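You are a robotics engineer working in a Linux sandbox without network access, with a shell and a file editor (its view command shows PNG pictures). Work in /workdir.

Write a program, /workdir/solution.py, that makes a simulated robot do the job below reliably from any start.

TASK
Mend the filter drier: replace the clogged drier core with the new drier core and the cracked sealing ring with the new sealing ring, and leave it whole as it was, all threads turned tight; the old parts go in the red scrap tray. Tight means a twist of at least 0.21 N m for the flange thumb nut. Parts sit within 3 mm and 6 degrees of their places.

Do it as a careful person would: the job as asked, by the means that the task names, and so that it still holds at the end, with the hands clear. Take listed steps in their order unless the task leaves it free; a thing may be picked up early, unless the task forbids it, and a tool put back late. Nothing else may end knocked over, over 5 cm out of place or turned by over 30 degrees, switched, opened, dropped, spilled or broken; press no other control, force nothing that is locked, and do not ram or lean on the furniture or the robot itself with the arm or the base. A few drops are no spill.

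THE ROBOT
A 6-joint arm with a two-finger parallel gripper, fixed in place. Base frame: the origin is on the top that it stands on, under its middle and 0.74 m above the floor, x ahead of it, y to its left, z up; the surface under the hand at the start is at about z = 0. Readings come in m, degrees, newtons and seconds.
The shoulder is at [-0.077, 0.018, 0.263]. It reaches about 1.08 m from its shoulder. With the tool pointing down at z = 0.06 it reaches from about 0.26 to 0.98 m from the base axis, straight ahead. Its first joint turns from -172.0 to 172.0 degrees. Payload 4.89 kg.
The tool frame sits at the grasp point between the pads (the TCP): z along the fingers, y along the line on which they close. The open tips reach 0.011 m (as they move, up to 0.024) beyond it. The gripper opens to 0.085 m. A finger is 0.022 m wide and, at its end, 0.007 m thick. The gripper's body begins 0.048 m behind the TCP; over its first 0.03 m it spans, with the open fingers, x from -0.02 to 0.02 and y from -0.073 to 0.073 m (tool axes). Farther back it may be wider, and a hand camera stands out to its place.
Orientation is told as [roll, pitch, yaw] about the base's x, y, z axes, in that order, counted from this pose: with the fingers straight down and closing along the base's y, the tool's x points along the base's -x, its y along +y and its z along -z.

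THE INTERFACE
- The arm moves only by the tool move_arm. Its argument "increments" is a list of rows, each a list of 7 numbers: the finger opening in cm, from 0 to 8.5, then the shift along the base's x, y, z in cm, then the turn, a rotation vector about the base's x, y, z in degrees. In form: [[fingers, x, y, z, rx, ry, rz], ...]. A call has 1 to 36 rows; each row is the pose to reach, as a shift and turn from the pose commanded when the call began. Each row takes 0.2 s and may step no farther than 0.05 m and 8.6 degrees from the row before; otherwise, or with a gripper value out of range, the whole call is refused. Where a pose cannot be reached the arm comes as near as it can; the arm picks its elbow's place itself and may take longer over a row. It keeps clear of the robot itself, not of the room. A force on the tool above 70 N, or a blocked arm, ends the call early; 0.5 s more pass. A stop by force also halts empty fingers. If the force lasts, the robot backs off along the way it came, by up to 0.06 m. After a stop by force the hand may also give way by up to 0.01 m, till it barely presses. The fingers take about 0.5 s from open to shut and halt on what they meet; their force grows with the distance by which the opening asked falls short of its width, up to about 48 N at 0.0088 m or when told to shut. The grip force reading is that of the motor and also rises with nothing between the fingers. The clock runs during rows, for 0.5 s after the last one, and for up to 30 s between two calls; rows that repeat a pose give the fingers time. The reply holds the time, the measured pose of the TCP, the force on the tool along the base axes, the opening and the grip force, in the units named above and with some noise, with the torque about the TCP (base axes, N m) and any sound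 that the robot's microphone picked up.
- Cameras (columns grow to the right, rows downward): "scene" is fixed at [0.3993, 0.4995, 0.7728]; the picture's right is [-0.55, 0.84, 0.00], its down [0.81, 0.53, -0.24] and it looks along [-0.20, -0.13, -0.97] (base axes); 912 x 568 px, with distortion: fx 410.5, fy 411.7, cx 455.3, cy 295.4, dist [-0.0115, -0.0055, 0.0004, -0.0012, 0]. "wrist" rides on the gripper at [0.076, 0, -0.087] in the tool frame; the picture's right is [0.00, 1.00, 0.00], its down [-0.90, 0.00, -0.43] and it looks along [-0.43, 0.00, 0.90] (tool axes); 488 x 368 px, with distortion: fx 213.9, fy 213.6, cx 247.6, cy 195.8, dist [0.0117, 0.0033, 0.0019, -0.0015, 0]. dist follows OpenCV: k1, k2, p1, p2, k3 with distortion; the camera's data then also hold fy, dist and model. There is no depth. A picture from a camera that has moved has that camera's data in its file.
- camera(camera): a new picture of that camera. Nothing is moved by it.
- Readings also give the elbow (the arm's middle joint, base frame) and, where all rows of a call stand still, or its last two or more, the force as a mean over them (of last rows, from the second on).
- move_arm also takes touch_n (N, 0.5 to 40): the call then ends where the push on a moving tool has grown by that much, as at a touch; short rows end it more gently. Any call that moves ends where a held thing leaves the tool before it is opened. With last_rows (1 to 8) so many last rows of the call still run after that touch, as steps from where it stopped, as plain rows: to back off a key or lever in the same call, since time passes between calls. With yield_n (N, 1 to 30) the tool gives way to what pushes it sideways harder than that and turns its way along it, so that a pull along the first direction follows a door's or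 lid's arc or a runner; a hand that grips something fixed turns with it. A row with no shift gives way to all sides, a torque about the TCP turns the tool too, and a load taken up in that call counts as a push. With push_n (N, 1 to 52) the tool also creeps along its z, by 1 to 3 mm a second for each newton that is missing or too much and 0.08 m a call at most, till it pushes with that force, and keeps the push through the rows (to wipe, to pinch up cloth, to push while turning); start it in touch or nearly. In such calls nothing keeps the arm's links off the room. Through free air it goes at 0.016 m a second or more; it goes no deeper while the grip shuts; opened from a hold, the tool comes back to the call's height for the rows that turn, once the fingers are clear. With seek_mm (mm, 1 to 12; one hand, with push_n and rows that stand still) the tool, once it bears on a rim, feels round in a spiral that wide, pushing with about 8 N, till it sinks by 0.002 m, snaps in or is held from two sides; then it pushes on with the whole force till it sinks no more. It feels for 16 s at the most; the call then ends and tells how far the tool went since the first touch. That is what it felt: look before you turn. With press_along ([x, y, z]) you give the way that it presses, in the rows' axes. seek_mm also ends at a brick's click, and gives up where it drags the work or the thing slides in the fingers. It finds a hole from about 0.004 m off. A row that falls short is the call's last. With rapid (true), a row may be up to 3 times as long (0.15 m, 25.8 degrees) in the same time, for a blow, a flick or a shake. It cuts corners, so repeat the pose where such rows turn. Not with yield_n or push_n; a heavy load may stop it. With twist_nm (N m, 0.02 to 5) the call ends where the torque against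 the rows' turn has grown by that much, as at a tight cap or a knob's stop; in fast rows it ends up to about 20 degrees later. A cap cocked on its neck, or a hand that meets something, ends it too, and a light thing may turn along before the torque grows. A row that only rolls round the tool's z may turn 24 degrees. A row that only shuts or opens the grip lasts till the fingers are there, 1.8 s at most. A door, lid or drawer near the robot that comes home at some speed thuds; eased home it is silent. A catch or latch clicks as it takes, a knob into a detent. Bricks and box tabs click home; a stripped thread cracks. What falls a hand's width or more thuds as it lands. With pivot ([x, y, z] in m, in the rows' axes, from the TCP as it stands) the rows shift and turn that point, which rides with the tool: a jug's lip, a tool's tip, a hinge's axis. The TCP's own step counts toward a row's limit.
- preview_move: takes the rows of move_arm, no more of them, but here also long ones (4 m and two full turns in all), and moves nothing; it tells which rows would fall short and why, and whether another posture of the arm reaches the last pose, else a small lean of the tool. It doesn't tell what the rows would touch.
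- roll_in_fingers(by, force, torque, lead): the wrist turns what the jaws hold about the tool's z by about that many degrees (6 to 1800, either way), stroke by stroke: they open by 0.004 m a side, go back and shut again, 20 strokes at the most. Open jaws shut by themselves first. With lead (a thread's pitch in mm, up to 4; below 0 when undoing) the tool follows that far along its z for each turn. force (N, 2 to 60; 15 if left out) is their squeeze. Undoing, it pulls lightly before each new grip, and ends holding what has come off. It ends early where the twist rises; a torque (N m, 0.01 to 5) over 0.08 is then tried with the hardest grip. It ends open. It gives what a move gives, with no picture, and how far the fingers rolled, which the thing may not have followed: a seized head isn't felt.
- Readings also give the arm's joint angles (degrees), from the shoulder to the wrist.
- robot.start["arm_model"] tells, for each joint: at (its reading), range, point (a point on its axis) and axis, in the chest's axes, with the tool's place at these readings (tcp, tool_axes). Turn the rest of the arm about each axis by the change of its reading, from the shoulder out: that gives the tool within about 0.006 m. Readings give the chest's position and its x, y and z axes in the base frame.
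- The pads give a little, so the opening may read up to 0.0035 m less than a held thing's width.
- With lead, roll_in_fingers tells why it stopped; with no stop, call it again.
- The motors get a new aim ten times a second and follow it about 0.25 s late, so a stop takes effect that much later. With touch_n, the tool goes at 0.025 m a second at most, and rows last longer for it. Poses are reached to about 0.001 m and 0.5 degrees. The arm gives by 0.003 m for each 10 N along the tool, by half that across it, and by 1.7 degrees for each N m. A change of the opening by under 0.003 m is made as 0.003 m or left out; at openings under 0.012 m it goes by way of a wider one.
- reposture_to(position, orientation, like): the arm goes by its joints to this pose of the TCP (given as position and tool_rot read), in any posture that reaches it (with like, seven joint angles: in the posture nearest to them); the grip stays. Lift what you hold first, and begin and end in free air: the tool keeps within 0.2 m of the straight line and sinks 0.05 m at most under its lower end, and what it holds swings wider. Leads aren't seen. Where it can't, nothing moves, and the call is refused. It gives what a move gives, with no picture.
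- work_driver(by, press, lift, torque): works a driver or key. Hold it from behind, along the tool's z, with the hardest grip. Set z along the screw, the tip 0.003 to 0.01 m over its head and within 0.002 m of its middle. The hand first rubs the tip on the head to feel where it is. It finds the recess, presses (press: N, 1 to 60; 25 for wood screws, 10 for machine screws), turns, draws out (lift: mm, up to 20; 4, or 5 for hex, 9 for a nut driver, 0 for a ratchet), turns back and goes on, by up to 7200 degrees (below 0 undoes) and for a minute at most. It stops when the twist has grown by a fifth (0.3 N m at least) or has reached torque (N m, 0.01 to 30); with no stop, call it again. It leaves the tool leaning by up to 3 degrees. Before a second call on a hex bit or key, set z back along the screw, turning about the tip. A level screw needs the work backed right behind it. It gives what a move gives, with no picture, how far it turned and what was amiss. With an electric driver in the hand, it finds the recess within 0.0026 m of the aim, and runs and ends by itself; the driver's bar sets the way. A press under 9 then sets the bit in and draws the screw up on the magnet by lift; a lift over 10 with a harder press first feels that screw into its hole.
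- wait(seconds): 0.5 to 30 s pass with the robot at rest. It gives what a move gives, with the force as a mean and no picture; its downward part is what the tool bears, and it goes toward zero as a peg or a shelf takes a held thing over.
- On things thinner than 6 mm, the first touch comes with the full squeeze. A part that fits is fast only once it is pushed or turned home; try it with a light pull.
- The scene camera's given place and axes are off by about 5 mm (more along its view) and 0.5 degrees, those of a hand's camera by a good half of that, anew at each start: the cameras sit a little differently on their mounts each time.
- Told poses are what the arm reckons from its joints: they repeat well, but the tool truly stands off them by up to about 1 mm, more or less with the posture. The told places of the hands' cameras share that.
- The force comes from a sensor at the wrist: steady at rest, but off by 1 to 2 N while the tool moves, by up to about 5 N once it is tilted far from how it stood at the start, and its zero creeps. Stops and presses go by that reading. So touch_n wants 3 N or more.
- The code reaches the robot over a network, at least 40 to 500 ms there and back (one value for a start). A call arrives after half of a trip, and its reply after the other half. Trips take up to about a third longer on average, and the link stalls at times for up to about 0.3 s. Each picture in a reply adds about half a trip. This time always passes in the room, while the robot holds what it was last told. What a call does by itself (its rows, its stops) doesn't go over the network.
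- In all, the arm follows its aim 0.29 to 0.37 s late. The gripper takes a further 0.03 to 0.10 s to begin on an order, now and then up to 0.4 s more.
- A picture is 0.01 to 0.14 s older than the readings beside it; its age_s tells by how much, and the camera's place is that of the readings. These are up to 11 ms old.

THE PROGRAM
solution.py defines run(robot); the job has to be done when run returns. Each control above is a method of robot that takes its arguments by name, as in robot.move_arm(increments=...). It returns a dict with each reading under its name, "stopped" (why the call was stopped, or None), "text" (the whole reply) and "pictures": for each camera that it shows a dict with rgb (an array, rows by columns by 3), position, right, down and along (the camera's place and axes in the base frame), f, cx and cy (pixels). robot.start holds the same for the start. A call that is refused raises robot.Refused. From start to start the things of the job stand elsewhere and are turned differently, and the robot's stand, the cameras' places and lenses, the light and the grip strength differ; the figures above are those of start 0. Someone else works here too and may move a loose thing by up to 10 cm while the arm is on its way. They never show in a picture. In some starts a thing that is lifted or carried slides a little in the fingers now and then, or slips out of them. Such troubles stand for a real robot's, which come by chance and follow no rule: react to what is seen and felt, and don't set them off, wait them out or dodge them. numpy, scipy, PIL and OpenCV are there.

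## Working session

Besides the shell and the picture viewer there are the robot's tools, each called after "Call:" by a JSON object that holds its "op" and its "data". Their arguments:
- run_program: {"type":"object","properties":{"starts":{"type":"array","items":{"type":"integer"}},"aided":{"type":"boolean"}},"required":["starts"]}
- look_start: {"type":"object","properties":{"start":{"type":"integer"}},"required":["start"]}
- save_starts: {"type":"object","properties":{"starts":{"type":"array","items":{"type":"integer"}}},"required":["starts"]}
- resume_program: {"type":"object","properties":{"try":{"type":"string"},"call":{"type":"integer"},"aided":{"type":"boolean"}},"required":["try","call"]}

Start 0 reads:
clock: 0.0
position: [-0.0034, 0.5604, 0.3849]
tool_rot: [0.0, 0.0, 0.0]
contact_force: [0.2, -0.1, -0.1]
ft_torque: [0.01, 0.02, -0.01]
width: 0.0853
gripper_force: 0.0
joint angles: [82.7, 8.1, 0.0, 90.2, 98.3, 90.0, 82.7]
elbow: [0.0611, 0.061, 0.6839]
chest position: [0.0002, 0.0, 0.263]
chest axes: [[1.0, 0.0, 0.0], [0.0, 1.0, 0.0], [0.0, 0.0, 1.0]]
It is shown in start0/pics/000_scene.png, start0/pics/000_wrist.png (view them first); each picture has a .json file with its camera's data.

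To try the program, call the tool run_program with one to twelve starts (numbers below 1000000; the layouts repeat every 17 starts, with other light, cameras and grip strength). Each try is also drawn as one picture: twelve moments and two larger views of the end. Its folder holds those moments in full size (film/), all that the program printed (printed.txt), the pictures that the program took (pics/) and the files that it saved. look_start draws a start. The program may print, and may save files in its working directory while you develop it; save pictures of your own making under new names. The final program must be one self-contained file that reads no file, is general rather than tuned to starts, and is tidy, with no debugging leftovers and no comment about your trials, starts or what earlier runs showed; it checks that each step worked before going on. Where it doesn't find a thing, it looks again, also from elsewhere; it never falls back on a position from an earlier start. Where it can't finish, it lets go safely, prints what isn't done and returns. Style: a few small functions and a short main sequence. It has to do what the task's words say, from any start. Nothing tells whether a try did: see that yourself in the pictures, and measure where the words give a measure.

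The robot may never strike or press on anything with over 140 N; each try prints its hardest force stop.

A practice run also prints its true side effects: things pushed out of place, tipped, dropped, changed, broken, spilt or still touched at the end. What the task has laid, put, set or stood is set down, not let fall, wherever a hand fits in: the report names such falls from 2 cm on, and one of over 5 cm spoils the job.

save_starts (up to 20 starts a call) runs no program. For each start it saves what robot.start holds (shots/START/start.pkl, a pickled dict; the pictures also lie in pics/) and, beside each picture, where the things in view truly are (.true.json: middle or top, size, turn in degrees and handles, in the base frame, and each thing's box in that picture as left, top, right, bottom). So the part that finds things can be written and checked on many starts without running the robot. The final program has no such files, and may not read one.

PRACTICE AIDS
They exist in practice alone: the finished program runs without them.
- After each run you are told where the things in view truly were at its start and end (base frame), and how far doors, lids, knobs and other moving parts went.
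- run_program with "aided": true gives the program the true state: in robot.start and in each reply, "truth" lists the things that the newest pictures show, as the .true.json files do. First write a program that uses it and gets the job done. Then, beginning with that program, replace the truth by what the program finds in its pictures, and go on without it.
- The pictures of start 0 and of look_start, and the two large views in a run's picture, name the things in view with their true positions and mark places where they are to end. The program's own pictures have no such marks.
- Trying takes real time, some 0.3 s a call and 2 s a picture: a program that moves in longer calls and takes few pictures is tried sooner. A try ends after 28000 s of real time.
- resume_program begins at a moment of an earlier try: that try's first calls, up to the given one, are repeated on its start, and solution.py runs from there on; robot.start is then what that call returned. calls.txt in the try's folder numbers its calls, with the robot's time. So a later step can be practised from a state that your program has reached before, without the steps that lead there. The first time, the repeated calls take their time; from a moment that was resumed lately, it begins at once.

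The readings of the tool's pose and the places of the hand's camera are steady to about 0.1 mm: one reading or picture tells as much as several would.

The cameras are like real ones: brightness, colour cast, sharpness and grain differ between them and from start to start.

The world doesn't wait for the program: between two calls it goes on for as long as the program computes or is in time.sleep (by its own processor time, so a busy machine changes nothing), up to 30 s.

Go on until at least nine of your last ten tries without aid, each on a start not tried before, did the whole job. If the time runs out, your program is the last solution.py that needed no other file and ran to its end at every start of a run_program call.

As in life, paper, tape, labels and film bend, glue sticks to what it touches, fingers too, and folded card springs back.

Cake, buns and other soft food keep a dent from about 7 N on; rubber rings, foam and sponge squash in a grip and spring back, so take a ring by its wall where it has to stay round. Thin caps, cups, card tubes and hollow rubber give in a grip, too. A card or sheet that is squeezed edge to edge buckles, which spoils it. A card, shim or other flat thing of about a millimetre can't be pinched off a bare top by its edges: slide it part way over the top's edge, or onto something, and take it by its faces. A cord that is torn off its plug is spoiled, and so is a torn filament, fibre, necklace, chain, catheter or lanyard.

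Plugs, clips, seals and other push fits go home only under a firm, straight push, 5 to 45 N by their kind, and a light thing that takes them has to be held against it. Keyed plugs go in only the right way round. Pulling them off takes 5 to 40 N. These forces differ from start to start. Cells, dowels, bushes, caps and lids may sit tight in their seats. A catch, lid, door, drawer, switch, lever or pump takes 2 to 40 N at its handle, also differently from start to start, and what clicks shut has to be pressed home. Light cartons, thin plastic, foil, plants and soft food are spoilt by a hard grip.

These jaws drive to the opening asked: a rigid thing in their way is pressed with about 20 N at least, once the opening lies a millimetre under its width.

```bash
cd /workdir; ls -laR . | head -50; cat start0/pics/*.json; nproc; python3 -c "import cv2, scipy, numpy; print(cv2.__version__, scipy.__version__, numpy.__version__)"
```

```text
.:
total 16
drwxr-xr-x  4 agent agent 4096 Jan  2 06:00 .
drwxr-xr-x 22 root  root  4096 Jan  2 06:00 ..
drwxr-xr-x  2 agent agent 4096 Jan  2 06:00 pics
drwxr-xr-x  3 agent agent 4096 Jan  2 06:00 start0

./pics:
total 8
drwxr-xr-x 2 agent agent 4096 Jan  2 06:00 .
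drwxr-xr-x 4 agent agent 4096 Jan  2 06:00 ..

./start0:
total 12
drwxr-xr-x 3 agent agent 4096 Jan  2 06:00 .
drwxr-xr-x 4 agent agent 4096 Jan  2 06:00 ..
drwxr-xr-x 2 agent agent 4096 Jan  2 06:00 pics

./start0/pics:
total 868
drwxr-xr-x 2 agent agent   4096 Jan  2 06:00 .
drwxr-xr-x 3 agent agent   4096 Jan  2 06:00 ..
-rw-r--r-- 1 agent agent    278 Jan  1  1970 000_scene.json
-rw-r--r-- 1 agent agent 593414 Jan  1  1970 000_scene.png
-rw-r--r-- 1 agent agent    275 Jan  1  1970 000_wrist.json
-rw-r--r-- 1 agent agent 276376 Jan  1  1970 000_wrist.png
{"position": [0.3993, 0.4995, 0.7728], "right": [-0.5494, 0.8356, 0.0], "down": [0.8108, 0.5331, -0.2419], "along": [-0.2021, -0.1329, -0.9703], "f": 410.5, "cx": 455.3, "cy": 295.4, "fy": 411.7, "dist": [-0.0115, -0.0055, 0.0004, -0.0012, 0], "model": "radial", "age_s": 0.049}{"position": [-0.0794, 0.5595, 0.471], "right": [-0.0013, 1.0, -0.0009], "down": [0.9023, 0.0015, 0.4312], "along": [0.4313, -0.0002, -0.9023], "f": 213.9, "cx": 247.6, "cy": 195.8, "fy": 213.6, "dist": [0.0117, 0.0033, 0.0019, -0.0015, 0], "model": "radial", "age_s": 0.044}2
4.12.0 1.16.1 2.3.5
```

View /workdir/start0/pics/000_scene.png

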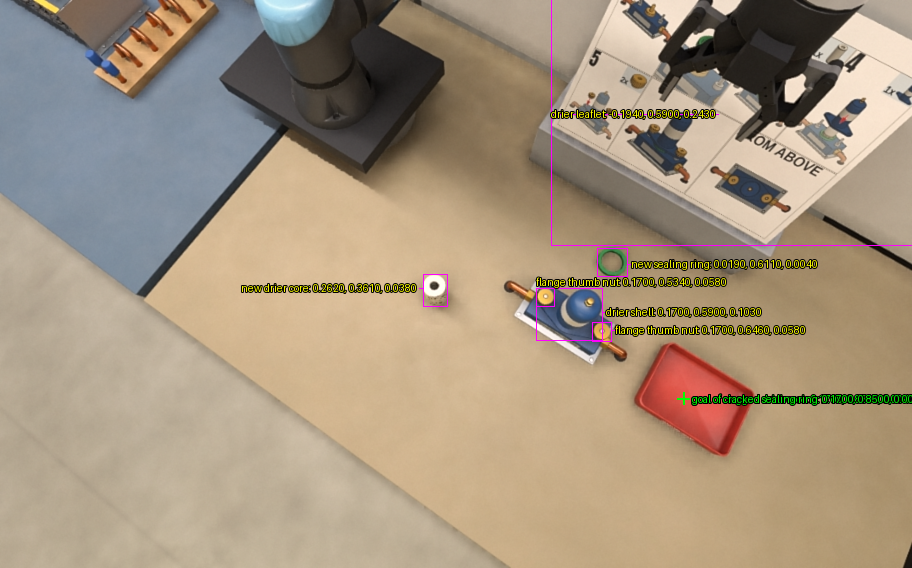

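View /workdir/start0/pics/000_wrist.png

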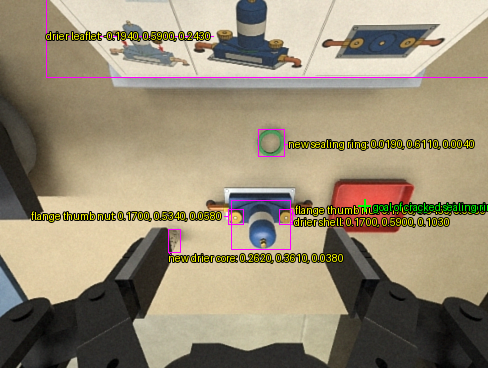

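Call:
{"op": "save_starts", "data": {"starts": [0,1,2,3,4,5,6,7,8,9,10,11,12,13,14,15,16]}}

```text
shots/0: start.pkl, pics/000_scene.true.json, pics/000_wrist.true.json
shots/1: start.pkl, pics/000_scene.true.json, pics/000_wrist.true.json
shots/2: start.pkl, pics/000_scene.true.json, pics/000_wrist.true.json
shots/3: start.pkl, pics/000_scene.true.json, pics/000_wrist.true.json
shots/4: start.pkl, pics/000_scene.true.json, pics/000_wrist.true.json
shots/5: start.pkl, pics/000_scene.true.json, pics/000_wrist.true.json
shots/6: start.pkl, pics/000_scene.true.json, pics/000_wrist.true.json
shots/7: start.pkl, pics/000_scene.true.json, pics/000_wrist.true.json
shots/8: start.pkl, pics/000_scene.true.json, pics/000_wrist.true.json
shots/9: start.pkl, pics/000_scene.true.json, pics/000_wrist.true.json
shots/10: start.pkl, pics/000_scene.true.json, pics/000_wrist.true.json
shots/11: start.pkl, pics/000_scene.true.json, pics/000_wrist.true.json
shots/12: start.pkl, pics/000_scene.true.json, pics/000_wrist.true.json
shots/13: start.pkl, pics/000_scene.true.json, pics/000_wrist.true.json
shots/14: start.pkl, pics/000_scene.true.json, pics/000_wrist.true.json
shots/15: start.pkl, pics/000_scene.true.json, pics/000_wrist.true.json
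shots/16: start.pkl, pics/000_scene.true.json, pics/000_wrist.true.json
```

```bash
cd /workdir; ls shots/0 shots/0/pics; cat shots/0/pics/000_scene.true.json; echo; cat shots/0/pics/000_wrist.true.json; python3 -c "
import pickle
s=pickle.load(open('shots/0/start.pkl','rb'))
for k,v in s.items():
    if k=='pictures':
        for c,p in v.items(): print(c,{a:(b if a!='rgb' else b.shape) for a,b in p.items()})
    else: print(k,v)
"
python3 -c "
import pickle,cv2,numpy as np
ims=[]
for i in range(17):
    s=pickle.load(open(f'shots/{i}/start.pkl','rb'))
    im=s['pictures']['scene']['rgb'][:,:,::-1].copy()
    print(i,im.shape,s['position'],s['tool_rot'],s['pictures']['scene']['position'],s['pictures']['scene']['f'],s['pictures']['wrist']['rgb'].shape,s['pictures']['wrist']['f'], s['pictures']['wrist']['position'])
    cv2.putText(im,str(i),(10,40),0,1.3,(0,0,255),3)
    ims.append(cv2.resize(im,(640,400)))
ims.append(ims[0]*0)
cv2.imwrite('m1.png',np.vstack([np.hstack(ims[i*3:i*3+3]) for i in range(3)]))
cv2.imwrite('m2.png',np.vstack([np.hstack(ims[i*3:i*3+3]) for i in range(3,6)]))
"
```

```text
shots/0:
pics
start.pkl

shots/0/pics:
000_scene.json
000_scene.png
000_scene.true.json
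000_wrist.json
000_wrist.png
000_wrist.true.json
{"time_s": 0.0, "things": [{"name": "new drier core", "centre": [0.262, 0.361, 0.038], "size": [0.037, 0.037, 0.075], "yaw": 111.0, "tilt": 0, "foot_top_z": [0.0, 0.075], "box": [423, 274, 447, 306]}, {"name": "new sealing ring", "centre": [0.019, 0.611, 0.004], "size": [0.055, 0.055, 0.008], "yaw": 176.0, "tilt": 0, "foot_top_z": [0.0, 0.008], "box": [597, 248, 627, 276]}, {"name": "drier shell", "centre": [0.17, 0.59, 0.103], "size": [0.136, 0.063, 0.118], "yaw": 90.0, "tilt": 0, "foot_top_z": [0.044, 0.162], "box": [536, 288, 602, 340]}, {"name": "flange thumb nut", "centre": [0.17, 0.534, 0.058], "size": [0.028, 0.028, 0.016], "yaw": 90.0, "tilt": 0, "foot_top_z": [0.05, 0.066], "box": [536, 288, 554, 306]}, {"name": "flange thumb nut", "centre": [0.17, 0.646, 0.058], "size": [0.028, 0.028, 0.016], "yaw": 90.0, "tilt": 0, "foot_top_z": [0.05, 0.066], "box": [592, 322, 611, 341]}, {"name": "scrap", "top": [0.17, 0.85, 0.004], "size": [0.164, 0.124], "yaw": 90.0}, {"name": "drier leaflet", "centre": [-0.194, 0.59, 0.243], "size": [0.42, 0.193, 0.265], "yaw": 90.0, "tilt": 0, "foot_top_z": [0.11, 0.375], "box": [551, -12, 933, 245]}]}
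{"time_s": 0.0, "things": [{"name": "new drier core", "centre": [0.262, 0.361, 0.038], "size": [0.037, 0.037, 0.075], "yaw": 111.0, "tilt": 0, "foot_top_z": [0.0, 0.075], "box": [168, 229, 180, 252]}, {"name": "new sealing ring", "centre": [0.019, 0.611, 0.004], "size": [0.055, 0.055, 0.008], "yaw": 176.0, "tilt": 0, "foot_top_z": [0.0, 0.008], "box": [258, 129, 284, 156]}, {"name": "drier shell", "centre": [0.17, 0.59, 0.103], "size": [0.136, 0.063, 0.118], "yaw": 90.0, "tilt": 0, "foot_top_z": [0.044, 0.162], "box": [231, 200, 290, 249]}, {"name": "flange thumb nut", "centre": [0.17, 0.534, 0.058], "size": [0.028, 0.028, 0.016], "yaw": 90.0, "tilt": 0, "foot_top_z": [0.05, 0.066], "box": [228, 209, 243, 224]}, {"name": "flange thumb nut", "centre": [0.17, 0.646, 0.058], "size": [0.028, 0.028, 0.016], "yaw": 90.0, "tilt": 0, "foot_top_z": [0.05, 0.066], "box": [279, 209, 292, 224]}, {"name": "scrap", "top": [0.17, 0.85, 0.004], "size": [0.164, 0.124], "yaw": 90.0}, {"name": "drier leaflet", "centre": [-0.194, 0.59, 0.243], "size": [0.42, 0.193, 0.265], "yaw": 90.0, "tilt": 0, "foot_top_z": [0.11, 0.375], "box": [46, -6, 513, 77]}]}stopped None
text clock: 0.0
position: [-0.0034, 0.5604, 0.3849]
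tool_rot: [0.0, 0.0, 0.0]
contact_force: [0.2, -0.1, -0.1]
ft_torque: [0.01, 0.02, -0.01]
width: 0.0853
gripper_force: 0.0
joint angles: [82.7, 8.1, 0.0, 90.2, 98.3, 90.0, 82.7]
elbow: [0.0611, 0.061, 0.6839]
chest position: [0.0002, 0.0, 0.263]
chest axes: [[1.0, 0.0, 0.0], [0.0, 1.0, 0.0], [0.0, 0.0, 1.0]]
clock 0.0
position [-0.0034, 0.5604, 0.3849]
tool_rot [0.0, 0.0, 0.0]
contact_force [0.2, -0.1, -0.1]
ft_torque [0.01, 0.02, -0.01]
width 0.0853
gripper_force 0.0
joint angles [82.7, 8.1, 0.0, 90.2, 98.3, 90.0, 82.7]
elbow [0.0611, 0.061, 0.6839]
chest position [0.0002, 0.0, 0.263]
chest axes [[1.0, 0.0, 0.0], [0.0, 1.0, 0.0], [0.0, 0.0, 1.0]]
scene {'position': array([0.3993, 0.4995, 0.7728]), 'right': array([-0.5494,  0.8356,  0.    ]), 'down': array([ 0.8108,  0.5331, -0.2419]), 'along': array([-0.2021, -0.1329, -0.9703]), 'f': 410.5, 'cx': 455.3, 'cy': 295.4, 'fy': 411.7, 'dist': array([-0.0115, -0.0055,  0.0004, -0.0012,  0.    ]), 'model': 'radial', 'age_s': 0.049, 'rgb': (568, 912, 3)}
wrist {'position': array([-0.0794,  0.5595,  0.471 ]), 'right': array([-1.3e-03,  1.0e+00, -9.0e-04]), 'down': array([0.9023, 0.0015, 0.4312]), 'along': array([ 4.313e-01, -2.000e-04, -9.023e-01]), 'f': 213.9, 'cx': 247.6, 'cy': 195.8, 'fy': 213.6, 'dist': array([ 0.0117,  0.0033,  0.0019, -0.0015,  0.    ]), 'model': 'radial', 'age_s': 0.044, 'rgb': (368, 488, 3)}
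arm_model {'at': [82.73, 8.14, 0.0, 90.18, 98.3, 90.03, 82.68], 'range': [[-170.0, 170.0], [-95.0, 112.0], [0.0, 0.0], [2.0, 164.0], [-66.0, 273.0], [-170.0, 170.0], [-175.0, 175.0]], 'point': [[0.06, 0.0, 0.0], [-0.0769, 0.0175, 0.0], [-0.0769, 0.0175, 0.0], [0.0607, 0.0606, 0.4208], [0.1098, 0.4453, 0.364], [-0.0162, 0.4614, 0.364], [-0.0035, 0.5606, 0.264]], 'axis': [[0.0, 0.0, 1.0], [-0.992, 0.1266, 0.0], [0.0, 0.0, 0.0], [-0.992, 0.1266, 0.0], [0.992, -0.1266, 0.0], [-0.1266, -0.992, 0.0004], [0.0005, -0.0005, -1.0]], 'slides': [False, False, False, False, False, False, False], 'tcp': [-0.0034, 0.5605, 0.1219], 'tool_axes': [[-1.0, -0.0008, -0.0005], [-0.0008, 1.0, -0.0005], [0.0005, -0.0005, -1.0]]}
0 (568, 912, 3) [-0.0034, 0.5604, 0.3849] [0.0, 0.0, 0.0] [0.3993 0.4995 0.7728] 410.5 (368, 488, 3) 213.9 [-0.0794  0.5595  0.471 ]
1 (568, 912, 3) [0.1305, 0.4714, 0.4075] [0.0, 0.0, 0.0] [0.3993 0.6484 0.7731] 354.3 (368, 488, 3) 213.9 [0.0547 0.4706 0.4936]
2 (568, 912, 3) [0.2351, 0.5803, 0.3547] [0.1, 0.0, 0.0] [0.3982 0.4993 0.6132] 457.3 (368, 488, 3) 213.9 [0.1592 0.5795 0.441 ]
3 (568, 912, 3) [0.2514, -0.438, 0.4133] [-0.1, 0.0, 0.0] [ 0.2202 -0.6492  0.7728] 383.9 (368, 488, 3) 213.9 [ 0.1753 -0.439   0.4996]
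4 (568, 912, 3) [0.5935, -0.0789, 0.3731] [0.0, 0.0, 0.0] [ 0.0519 -0.6479  0.614 ] 400.1 (368, 488, 3) 213.9 [ 0.5176 -0.0798  0.4593]
5 (568, 912, 3) [0.2223, 0.4507, 0.3531] [0.0, 0.0, 0.0] [0.3984 0.6491 0.6133] 472.1 (368, 488, 3) 213.9 [0.1462 0.4499 0.4392]
6 (568, 912, 3) [0.2038, -0.4998, 0.4003] [0.0, 0.0, -0.1] [ 0.0521 -0.6498  0.6134] 397.4 (368, 488, 3) 213.9 [ 0.1279 -0.5006  0.4865]
7 (568, 912, 3) [0.2289, -0.4849, 0.3617] [-0.1, 0.0, 0.0] [ 0.3994 -0.6475  0.6138] 361.1 (368, 488, 3) 213.9 [ 0.153  -0.4856  0.4478]
8 (568, 912, 3) [0.5147, 0.2739, 0.3898] [0.0, 0.0, 0.0] [0.0515 0.5008 0.7731] 401.7 (368, 488, 3) 213.9 [0.4387 0.2729 0.476 ]
9 (568, 912, 3) [0.3807, -0.4467, 0.4321] [0.0, 0.0, 0.0] [ 0.0517 -0.5009  0.7732] 504.0 (368, 488, 3) 213.9 [ 0.3046 -0.4476  0.5184]
10 (568, 912, 3) [0.0242, -0.536, 0.3788] [-0.1, 0.0, 0.0] [ 0.399  -0.5004  0.7728] 404.3 (368, 488, 3) 213.9 [-0.0516 -0.5367  0.4652]
11 (568, 912, 3) [0.5296, -0.2149, 0.3434] [-0.1, 0.0, 0.0] [ 0.053  -0.6484  0.6151] 383.8 (368, 488, 3) 213.9 [ 0.4535 -0.2159  0.4296]
12 (568, 912, 3) [0.369, 0.3938, 0.3416] [0.0, 0.0, 0.0] [0.0502 0.6489 0.7729] 403.5 (368, 488, 3) 213.9 [0.2932 0.3927 0.4276]
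13 (568, 912, 3) [0.4479, -0.4267, 0.3541] [0.0, 0.0, 0.0] [ 0.0521 -0.5001  0.6134] 422.8 (368, 488, 3) 213.9 [ 0.3715 -0.4277  0.4403]
14 (568, 912, 3) [0.3316, 0.2753, 0.3805] [0.0, 0.1, 0.1] [0.0515 0.5008 0.7731] 398.0 (368, 488, 3) 213.9 [0.2558 0.2744 0.4668]
15 (568, 912, 3) [0.4743, 0.1737, 0.3552] [0.0, -0.1, 0.0] [0.2213 0.498  0.6136] 492.4 (368, 488, 3) 213.9 [0.3981 0.1726 0.4413]
16 (568, 912, 3) [0.1913, -0.4117, 0.4308] [0.0, 0.0, 0.0] [ 0.4    -0.6492  0.7728] 379.2 (368, 488, 3) 213.9 [ 0.1154 -0.4125  0.5169]
```

View /workdir/m1.png

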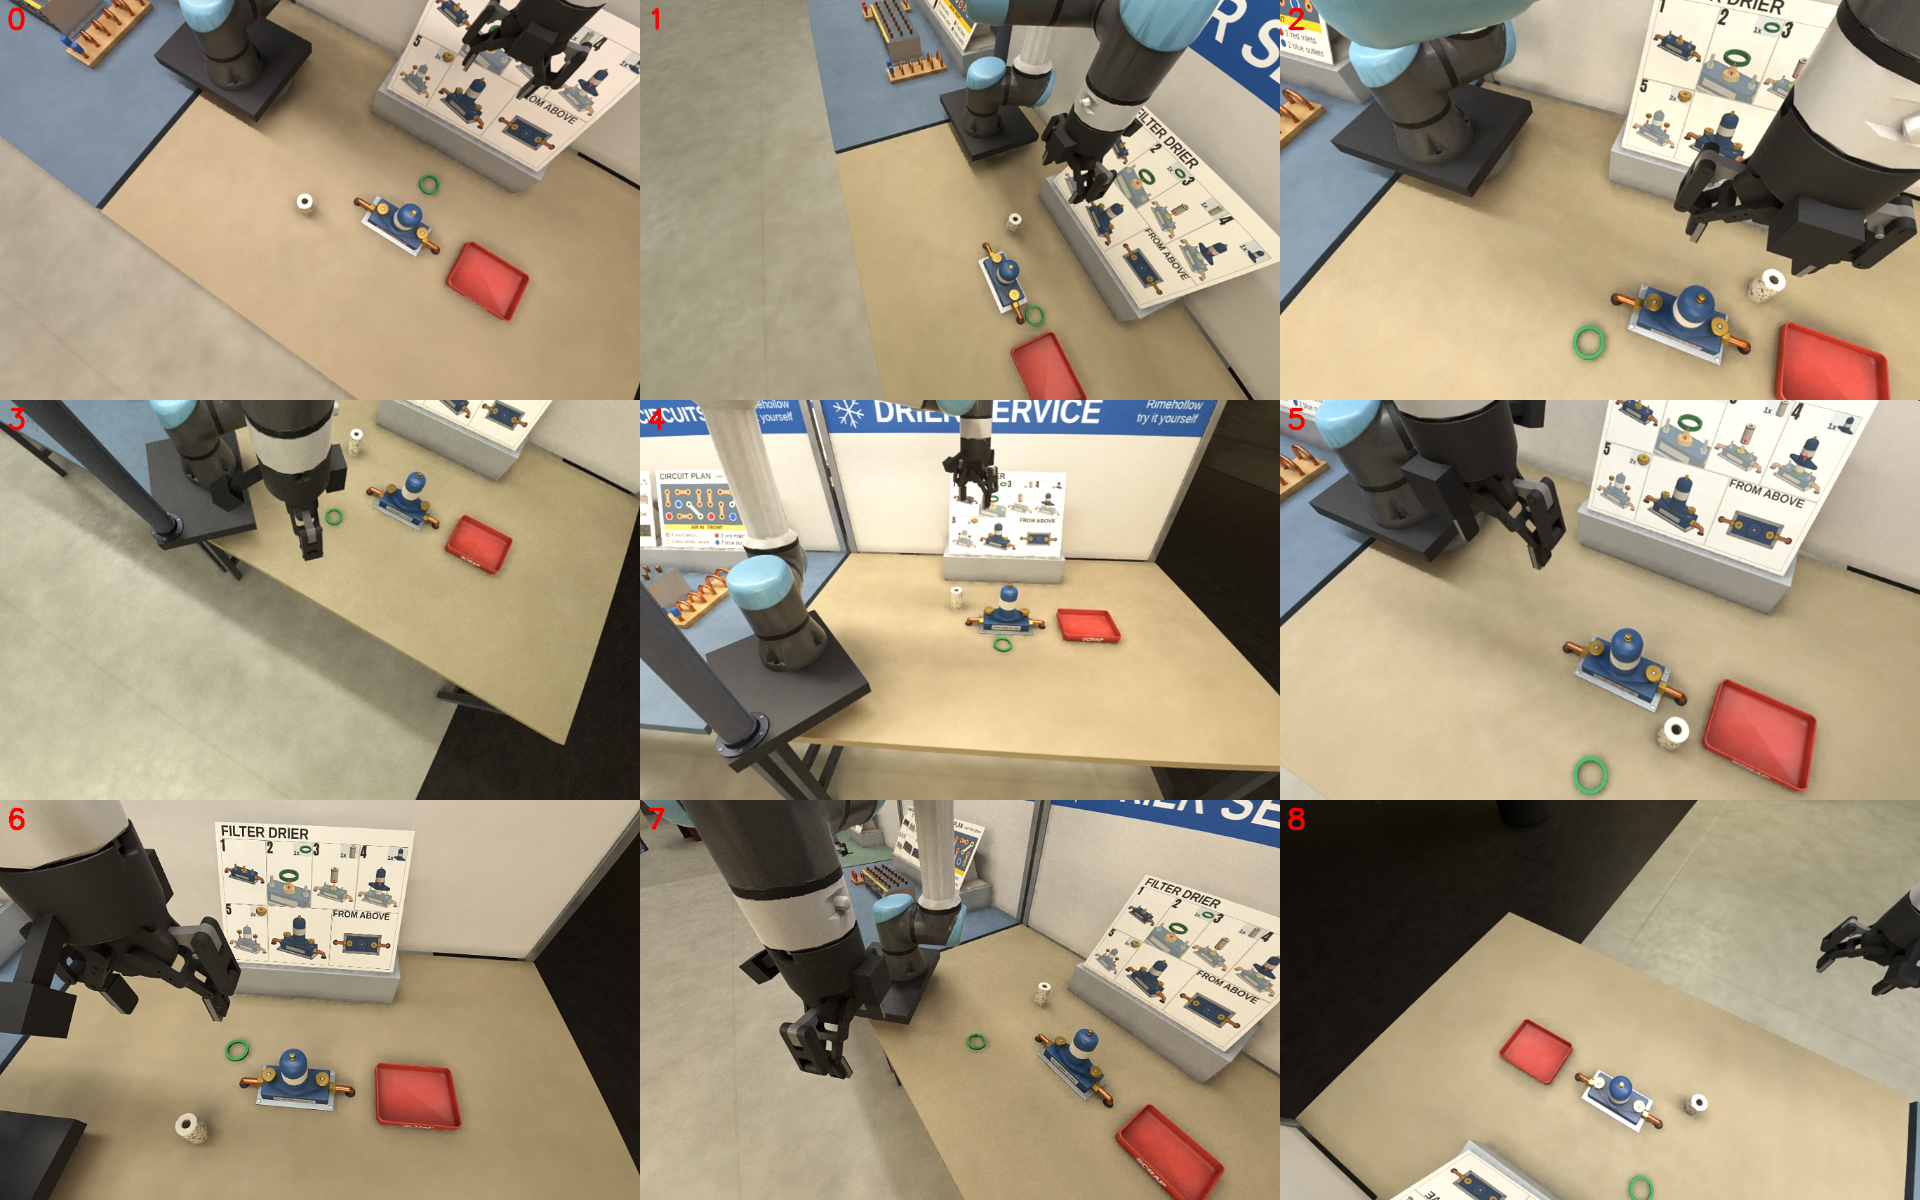

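View /workdir/m2.png

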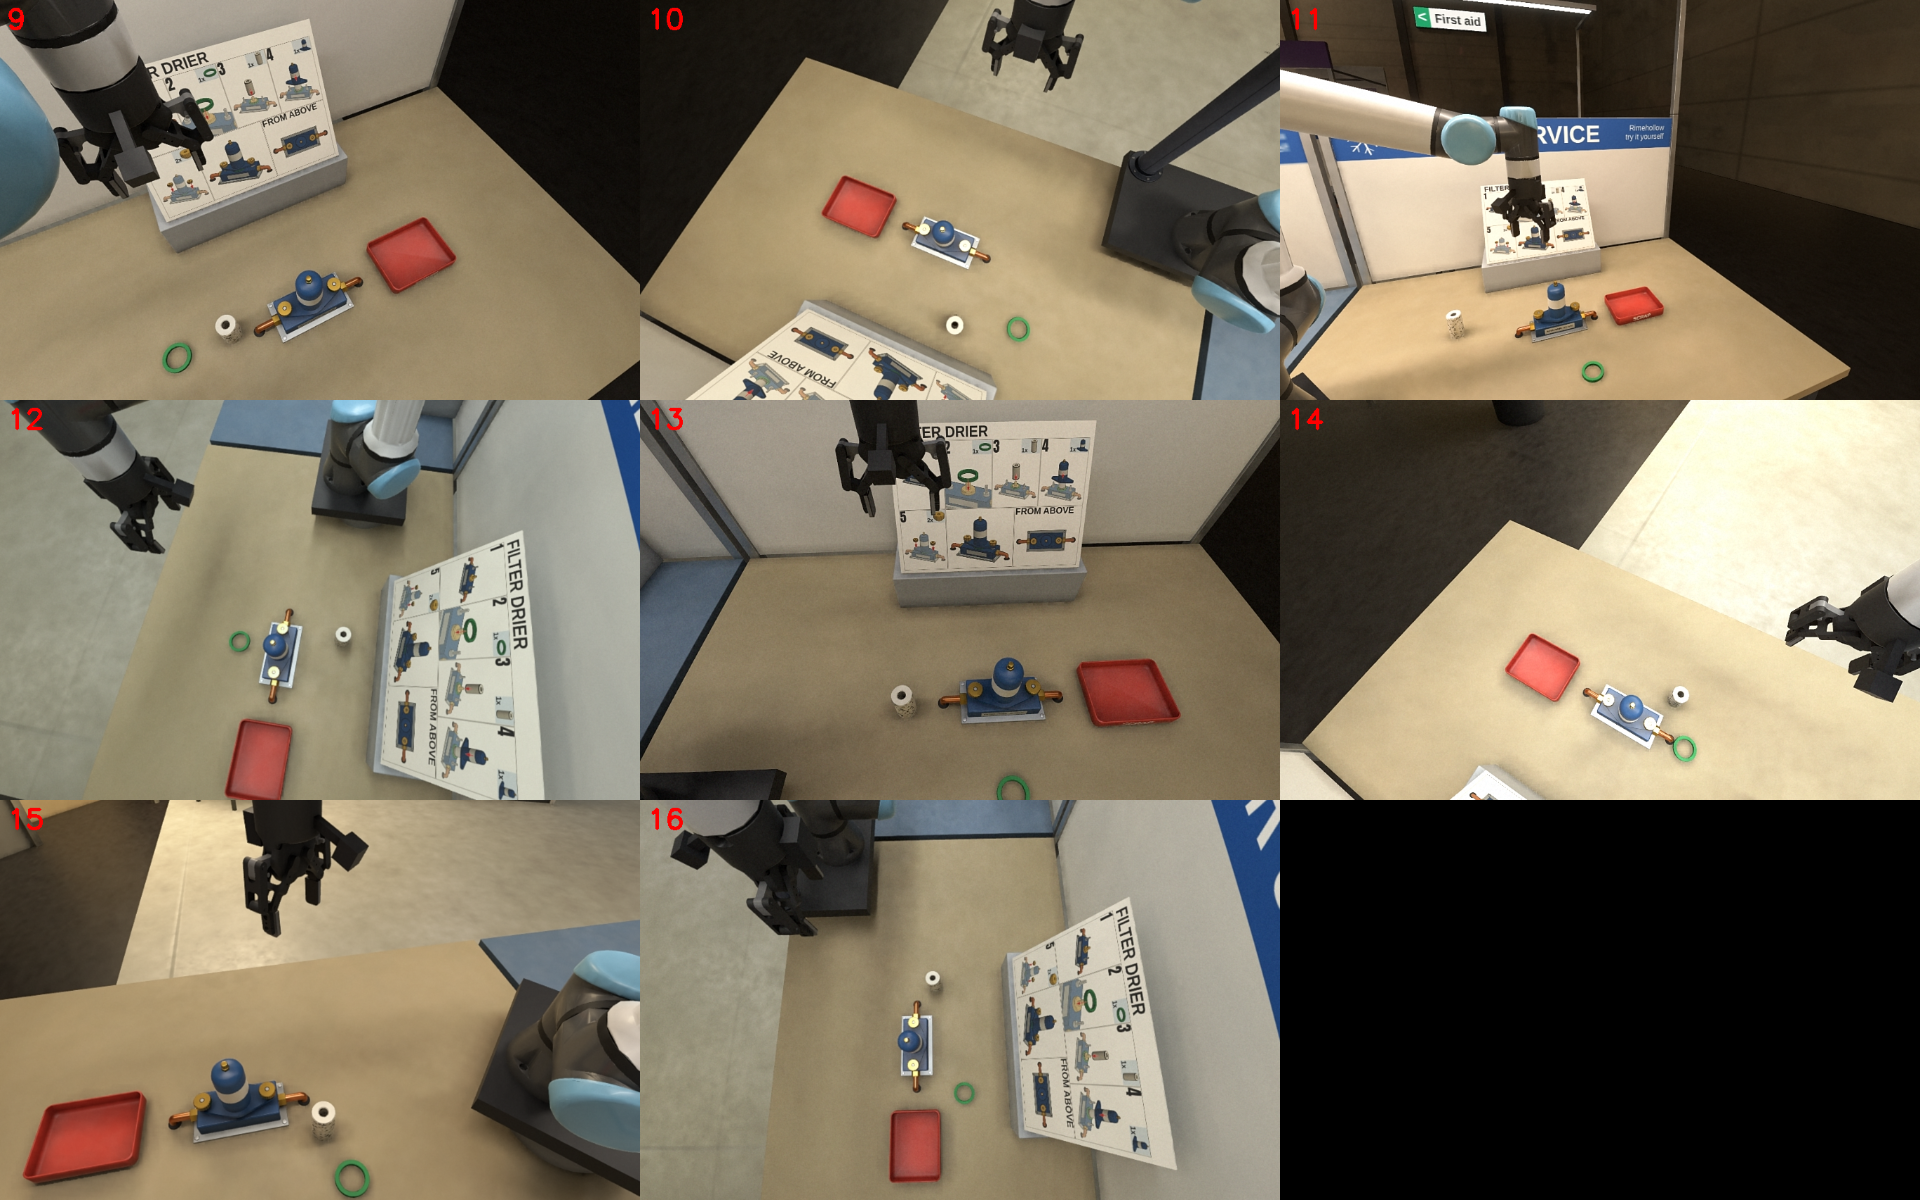

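```bash
cd /workdir; python3 -c "
import pickle,cv2,numpy as np,json
ims=[]
for i in range(17):
    s=pickle.load(open(f'shots/{i}/start.pkl','rb'))
    im=s['pictures']['wrist']['rgb'][:,:,::-1].copy()
    cv2.putText(im,str(i),(10,40),0,1.3,(0,0,255),3)
    ims.append(im)
    t=json.load(open(f'shots/{i}/pics/000_scene.true.json'))['things']
    print(i, s['joint angles'], s['chest position'], s['chest axes'])
    for a in t: print('   ',a['name'],a.get('centre',a.get('top')),a['size'],a['yaw'],a.get('foot_top_z'))
ims+= [ims[0]*0]*3
cv2.imwrite('m1.png',np.vstack([np.hstack(ims[i*4:i*4+4]) for i in range(5)]))
s=pickle.load(open(f'shots/6/start.pkl','rb'))
im=s['pictures']['scene']['rgb'][:,:,::-1]
cv2.imwrite('m2.png',cv2.resize(im[20:260,290:610],None,fx=5,fy=5,interpolation=cv2.INTER_CUBIC))
"
```

```text
0 [82.7, 8.1, 0.0, 90.2, 98.3, 90.0, 82.7] [0.0002, 0.0, 0.263] [[1.0, 0.0, 0.0], [0.0, 1.0, 0.0], [0.0, 0.0, 1.0]]
    new drier core [0.262, 0.361, 0.038] [0.037, 0.037, 0.075] 111.0 [0.0, 0.075]
    new sealing ring [0.019, 0.611, 0.004] [0.055, 0.055, 0.008] 176.0 [0.0, 0.008]
    drier shell [0.17, 0.59, 0.103] [0.136, 0.063, 0.118] 90.0 [0.044, 0.162]
    flange thumb nut [0.17, 0.534, 0.058] [0.028, 0.028, 0.016] 90.0 [0.05, 0.066]
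    flange thumb nut [0.17, 0.646, 0.058] [0.028, 0.028, 0.016] 90.0 [0.05, 0.066]
    scrap [0.17, 0.85, 0.004] [0.164, 0.124] 90.0 None
    drier leaflet [-0.194, 0.59, 0.243] [0.42, 0.193, 0.265] 90.0 [0.11, 0.375]
1 [65.2, -4.4, 0.0, 99.9, 95.5, 90.0, 65.2] [0.0001, -0.0003, 0.263] [[1.0, 0.0, 0.0], [0.0, 1.0, 0.0], [0.0, 0.0, 1.0]]
    new drier core [0.113, 0.394, 0.038] [0.037, 0.037, 0.075] 25.0 [0.0, 0.075]
    new sealing ring [0.175, 0.665, 0.004] [0.055, 0.055, 0.008] 100.0 [0.0, 0.008]
    drier shell [0.22, 0.54, 0.103] [0.136, 0.063, 0.118] 90.0 [0.044, 0.162]
    flange thumb nut [0.22, 0.484, 0.058] [0.028, 0.028, 0.016] 90.0 [0.05, 0.066]
    flange thumb nut [0.22, 0.596, 0.058] [0.028, 0.028, 0.016] 90.0 [0.05, 0.066]
    scrap [0.22, 0.8, 0.004] [0.164, 0.124] 90.0 None
    drier leaflet [-0.144, 0.54, 0.243] [0.42, 0.193, 0.265] 90.0 [0.11, 0.375]
2 [60.4, 14.6, 0.0, 86.9, 101.5, 90.0, 60.4] [-0.0002, -0.0001, 0.2631] [[1.0, 0.0, 0.0], [0.0, 1.0, 0.0], [0.0, 0.0, 1.0]]
    new drier core [0.11, 0.72, 0.038] [0.037, 0.037, 0.075] 1.0 [0.0, 0.075]
    new sealing ring [0.31, 0.449, 0.004] [0.055, 0.055, 0.008] -85.0 [0.0, 0.008]
    drier shell [0.22, 0.59, 0.103] [0.136, 0.063, 0.118] 90.0 [0.044, 0.162]
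    flange thumb nut [0.22, 0.534, 0.058] [0.028, 0.028, 0.016] 90.0 [0.05, 0.066]
    flange thumb nut [0.22, 0.646, 0.058] [0.028, 0.028, 0.016] 90.0 [0.05, 0.066]
    scrap [0.22, 0.85, 0.004] [0.164, 0.124] 90.0 None
    drier leaflet [-0.144, 0.59, 0.243] [0.42, 0.193, 0.265] 90.0 [0.11, 0.375]
    red scrap tray [0.22, 0.85, 0.015] [0.17, 0.13, 0.03] 90.0 [0.0, 0.03]
3 [-82.7, -4.3, 0.0, 99.0, 94.7, 90.0, -82.7] [-0.0001, 0.0, 0.263] [[1.0, 0.0, 0.0], [0.0, 1.0, 0.0], [0.0, 0.0, 1.0]]
    new drier core [0.524, 0.031, 0.038] [0.037, 0.037, 0.075] 130.0 [0.0, 0.075]
    new sealing ring [0.391, -0.194, 0.004] [0.055, 0.055, 0.008] -51.0 [0.0, 0.008]
    drier shell [0.615, -0.219, 0.103] [0.136, 0.063, 0.118] -45.0 [0.044, 0.162]
    flange thumb nut [0.576, -0.18, 0.058] [0.028, 0.028, 0.016] -45.0 [0.05, 0.066]
    flange thumb nut [0.655, -0.259, 0.058] [0.028, 0.028, 0.016] -45.0 [0.05, 0.066]
    scrap [0.799, -0.403, 0.004] [0.164, 0.124] -45.0 None
4 [-22.8, 5.0, 0.0, 95.5, 100.5, 90.0, -22.8] [0.0, -0.0001, 0.263] [[1.0, 0.0002, 0.0], [-0.0002, 1.0, 0.0], [0.0, 0.0, 1.0]]
    new drier core [0.558, -0.041, 0.038] [0.037, 0.037, 0.075] 5.0 [0.0, 0.075]
    new sealing ring [0.541, -0.275, 0.004] [0.055, 0.055, 0.008] 27.0 [0.0, 0.008]
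    drier shell [0.615, -0.219, 0.103] [0.136, 0.063, 0.118] -45.0 [0.044, 0.162]
    flange thumb nut [0.576, -0.179, 0.058] [0.028, 0.028, 0.016] -45.0 [0.05, 0.066]
    flange thumb nut [0.655, -0.259, 0.058] [0.028, 0.028, 0.016] -45.0 [0.05, 0.066]
    scrap [0.799, -0.403, 0.004] [0.164, 0.124] -45.0 None
    drier leaflet [0.872, 0.038, 0.243] [0.42, 0.193, 0.265] -45.0 [0.11, 0.375]
5 [54.0, -2.8, 0.0, 106.5, 103.7, 90.0, 53.9] [-0.0001, -0.0002, 0.2631] [[1.0, 0.0, 0.0], [0.0, 1.0, 0.0], [0.0, 0.0, 1.0]]
    new drier core [0.245, 0.713, 0.038] [0.037, 0.037, 0.075] 121.0 [0.0, 0.075]
    new sealing ring [0.357, 0.615, 0.004] [0.055, 0.055, 0.008] 154.0 [0.0, 0.008]
    drier shell [0.17, 0.59, 0.103] [0.136, 0.063, 0.118] 90.0 [0.044, 0.162]
    flange thumb nut [0.17, 0.534, 0.058] [0.028, 0.028, 0.016] 90.0 [0.05, 0.066]
    flange thumb nut [0.17, 0.646, 0.058] [0.028, 0.028, 0.016] 90.0 [0.05, 0.066]
    scrap [0.17, 0.85, 0.004] [0.164, 0.124] 90.0 None
6 [-88.9, 1.8, 0.0, 94.9, 96.7, 90.0, -88.8] [0.0001, 0.0003, 0.263] [[1.0, 0.0, 0.0], [0.0, 1.0, 0.0], [0.0, 0.0, 1.0]]
    new drier core [0.167, -0.403, 0.038] [0.037, 0.037, 0.075] 62.0 [0.0, 0.075]
    new sealing ring [0.36, -0.432, 0.004] [0.055, 0.055, 0.008] -55.0 [0.0, 0.008]
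    drier shell [0.28, -0.59, 0.103] [0.136, 0.063, 0.118] -90.0 [0.044, 0.162]
    flange thumb nut [0.28, -0.534, 0.058] [0.028, 0.028, 0.016] -90.0 [0.05, 0.066]
    flange thumb nut [0.28, -0.646, 0.058] [0.028, 0.028, 0.016] -90.0 [0.05, 0.066]
    scrap [0.28, -0.85, 0.004] [0.164, 0.124] -90.0 None
7 [-85.9, 1.7, 0.0, 100.7, 102.5, 90.0, -85.9] [-0.0001, -0.0, 0.2629] [[1.0, 0.0, 0.0], [0.0, 1.0, 0.0], [0.0, 0.0, 1.0]]
    new drier core [0.535, 0.032, 0.038] [0.037, 0.037, 0.075] 52.0 [0.0, 0.075]
    new sealing ring [0.345, -0.185, 0.004] [0.055, 0.055, 0.008] -106.0 [0.0, 0.008]
    drier shell [0.615, -0.219, 0.103] [0.136, 0.063, 0.118] -45.0 [0.044, 0.162]
    flange thumb nut [0.576, -0.18, 0.058] [0.028, 0.028, 0.016] -45.0 [0.05, 0.066]
    flange thumb nut [0.655, -0.259, 0.058] [0.028, 0.028, 0.016] -45.0 [0.05, 0.066]
    scrap [0.799, -0.403, 0.004] [0.164, 0.124] -45.0 None
8 [16.4, 3.6, 0.0, 94.6, 98.1, 90.0, 16.4] [-0.0008, -0.0001, 0.2631] [[1.0, 0.0003, 0.0], [-0.0003, 1.0, 0.0], [0.0, 0.0, 1.0]]
    new drier core [0.298, 0.362, 0.038] [0.037, 0.037, 0.075] 174.0 [0.0, 0.075]
    new sealing ring [0.07, 0.396, 0.004] [0.055, 0.055, 0.008] -91.0 [0.0, 0.008]
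    drier shell [0.219, 0.54, 0.103] [0.136, 0.063, 0.118] 90.0 [0.044, 0.162]
    flange thumb nut [0.219, 0.484, 0.058] [0.028, 0.028, 0.016] 90.0 [0.05, 0.066]
    flange thumb nut [0.219, 0.596, 0.058] [0.028, 0.028, 0.016] 90.0 [0.05, 0.066]
    scrap [0.219, 0.8, 0.004] [0.164, 0.124] 90.0 None
9 [-68.4, 5.6, 0.0, 86.2, 91.8, 90.0, -68.4] [-0.0001, -0.0001, 0.2631] [[1.0, 0.0, 0.0], [0.0, 1.0, 0.0], [0.0, 0.0, 1.0]]
    new drier core [0.3, -0.419, 0.038] [0.037, 0.037, 0.075] 22.0 [0.0, 0.075]
    new sealing ring [0.306, -0.302, 0.004] [0.055, 0.055, 0.008] -102.0 [0.0, 0.008]
    drier shell [0.28, -0.59, 0.103] [0.136, 0.063, 0.118] -90.0 [0.044, 0.162]
    flange thumb nut [0.28, -0.534, 0.058] [0.028, 0.028, 0.016] -90.0 [0.05, 0.066]
    flange thumb nut [0.28, -0.646, 0.058] [0.028, 0.028, 0.016] -90.0 [0.05, 0.066]
    scrap [0.28, -0.85, 0.004] [0.164, 0.124] -90.0 None
    drier leaflet [0.644, -0.59, 0.243] [0.42, 0.193, 0.265] -90.0 [0.11, 0.375]
10 [-108.2, 4.5, 0.0, 95.2, 99.7, 90.0, -108.2] [0.0001, -0.0001, 0.2629] [[1.0, 0.0, 0.0], [0.0, 1.0, 0.0], [0.0, 0.0, 1.0]]
    new drier core [0.46, -0.487, 0.038] [0.037, 0.037, 0.075] 164.0 [0.0, 0.075]
    new sealing ring [0.414, -0.334, 0.004] [0.055, 0.055, 0.008] -111.0 [0.0, 0.008]
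    drier shell [0.28, -0.59, 0.103] [0.136, 0.063, 0.118] -90.0 [0.044, 0.162]
    flange thumb nut [0.28, -0.534, 0.058] [0.028, 0.028, 0.016] -90.0 [0.05, 0.066]
    flange thumb nut [0.28, -0.646, 0.058] [0.028, 0.028, 0.016] -90.0 [0.05, 0.066]
    scrap [0.28, -0.85, 0.004] [0.164, 0.124] -90.0 None
11 [-39.6, 2.7, 0.0, 102.4, 105.1, 90.1, -39.6] [0.0, -0.0001, 0.2629] [[1.0, 0.0002, 0.0], [-0.0002, 1.0, 0.0], [0.0, 0.0, 1.0]]
    new drier core [0.449, 0.035, 0.038] [0.037, 0.037, 0.075] -163.0 [0.0, 0.075]
    new sealing ring [0.517, -0.395, 0.004] [0.055, 0.055, 0.008] 1.0 [0.0, 0.008]
    drier shell [0.615, -0.219, 0.103] [0.136, 0.063, 0.118] -45.0 [0.044, 0.162]
    flange thumb nut [0.576, -0.179, 0.058] [0.028, 0.028, 0.016] -45.0 [0.05, 0.066]
    flange thumb nut [0.655, -0.259, 0.058] [0.028, 0.028, 0.016] -45.0 [0.05, 0.066]
    cracked sealing ring [0.615, -0.219, 0.04] [0.055, 0.055, 0.008] -45.0 [0.036, 0.044]
    scrap [0.799, -0.403, 0.004] [0.164, 0.124] -45.0 None
    drier leaflet [0.872, 0.038, 0.243] [0.42, 0.193, 0.265] -45.0 [0.11, 0.375]
12 [36.3, 0.6, 0.0, 104.9, 105.5, 90.0, 36.3] [-0.0, 0.0, 0.2631] [[1.0, 0.0, 0.0], [0.0, 1.0, 0.0], [0.0, 0.0, 1.0]]
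    new drier core [0.012, 0.477, 0.038] [0.037, 0.037, 0.075] -160.0 [0.0, 0.075]
    new sealing ring [0.291, 0.524, 0.004] [0.055, 0.055, 0.008] 2.0 [0.0, 0.008]
    drier shell [0.17, 0.54, 0.103] [0.136, 0.063, 0.118] 90.0 [0.044, 0.162]
    flange thumb nut [0.17, 0.484, 0.058] [0.028, 0.028, 0.016] 90.0 [0.05, 0.066]
    flange thumb nut [0.17, 0.596, 0.058] [0.028, 0.028, 0.016] 90.0 [0.05, 0.066]
    scrap [0.17, 0.8, 0.004] [0.164, 0.124] 90.0 None
13 [-61.2, 10.6, 0.0, 91.9, 102.5, 90.0, -61.2] [0.0, -0.0001, 0.2631] [[1.0, 0.0, 0.0], [0.0, 1.0, 0.0], [0.0, 0.0, 1.0]]
    new drier core [0.271, -0.395, 0.038] [0.037, 0.037, 0.075] -151.0 [0.0, 0.075]
    new sealing ring [0.111, -0.59, 0.004] [0.055, 0.055, 0.008] 174.0 [0.0, 0.008]
    drier shell [0.28, -0.59, 0.103] [0.136, 0.063, 0.118] -90.0 [0.044, 0.162]
    flange thumb nut [0.28, -0.534, 0.058] [0.028, 0.028, 0.016] -90.0 [0.05, 0.066]
    flange thumb nut [0.28, -0.646, 0.058] [0.028, 0.028, 0.016] -90.0 [0.05, 0.066]
    scrap [0.28, -0.85, 0.004] [0.164, 0.124] -90.0 None
    drier leaflet [0.644, -0.59, 0.243] [0.42, 0.193, 0.265] -90.0 [0.11, 0.375]
14 [25.1, -17.2, 0.0, 114.0, 96.7, 90.0, 25.1] [0.0, 0.0001, 0.263] [[1.0, 0.0, 0.0], [0.0, 1.0, 0.0], [0.0, 0.0, 1.0]]
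    new drier core [0.266, 0.396, 0.038] [0.037, 0.037, 0.075] 37.0 [0.0, 0.075]
    new sealing ring [0.169, 0.33, 0.004] [0.055, 0.055, 0.008] -84.0 [0.0, 0.008]
    drier shell [0.17, 0.49, 0.103] [0.136, 0.063, 0.118] 90.0 [0.044, 0.162]
    flange thumb nut [0.17, 0.434, 0.058] [0.028, 0.028, 0.016] 90.0 [0.05, 0.066]
    flange thumb nut [0.17, 0.546, 0.058] [0.028, 0.028, 0.016] 90.0 [0.05, 0.066]
    scrap [0.17, 0.75, 0.004] [0.164, 0.124] 90.0 None
15 [5.4, -7.3, 0.0, 110.2, 103.0, 90.0, 5.4] [-0.0, -0.0, 0.2629] [[1.0, 0.0, 0.0], [0.0, 1.0, 0.0], [0.0, 0.0, 1.0]]
    new drier core [0.354, 0.277, 0.038] [0.037, 0.037, 0.075] 43.0 [0.0, 0.075]
    new sealing ring [0.269, 0.319, 0.004] [0.055, 0.055, 0.008] 20.0 [0.0, 0.008]
    drier shell [0.502, 0.332, 0.103] [0.136, 0.063, 0.118] 45.0 [0.044, 0.162]
    flange thumb nut [0.462, 0.293, 0.058] [0.028, 0.028, 0.016] 45.0 [0.05, 0.066]
    flange thumb nut [0.542, 0.372, 0.058] [0.028, 0.028, 0.016] 45.0 [0.05, 0.066]
    scrap [0.686, 0.516, 0.004] [0.164, 0.124] 45.0 None
16 [-90.4, -11.0, 0.0, 102.1, 91.1, 90.0, -90.4] [-0.0, -0.0, 0.263] [[1.0, 0.0, 0.0], [0.0, 1.0, 0.0], [0.0, 0.0, 1.0]]
    new drier core [0.333, -0.414, 0.038] [0.037, 0.037, 0.075] -4.0 [0.0, 0.075]
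    new sealing ring [0.412, -0.725, 0.004] [0.055, 0.055, 0.008] 127.0 [0.0, 0.008]
    drier shell [0.28, -0.59, 0.103] [0.136, 0.063, 0.118] -90.0 [0.044, 0.162]
    flange thumb nut [0.28, -0.534, 0.058] [0.028, 0.028, 0.016] -90.0 [0.05, 0.066]
    flange thumb nut [0.28, -0.646, 0.058] [0.028, 0.028, 0.016] -90.0 [0.05, 0.066]
    scrap [0.28, -0.85, 0.004] [0.164, 0.124] -90.0 None
```

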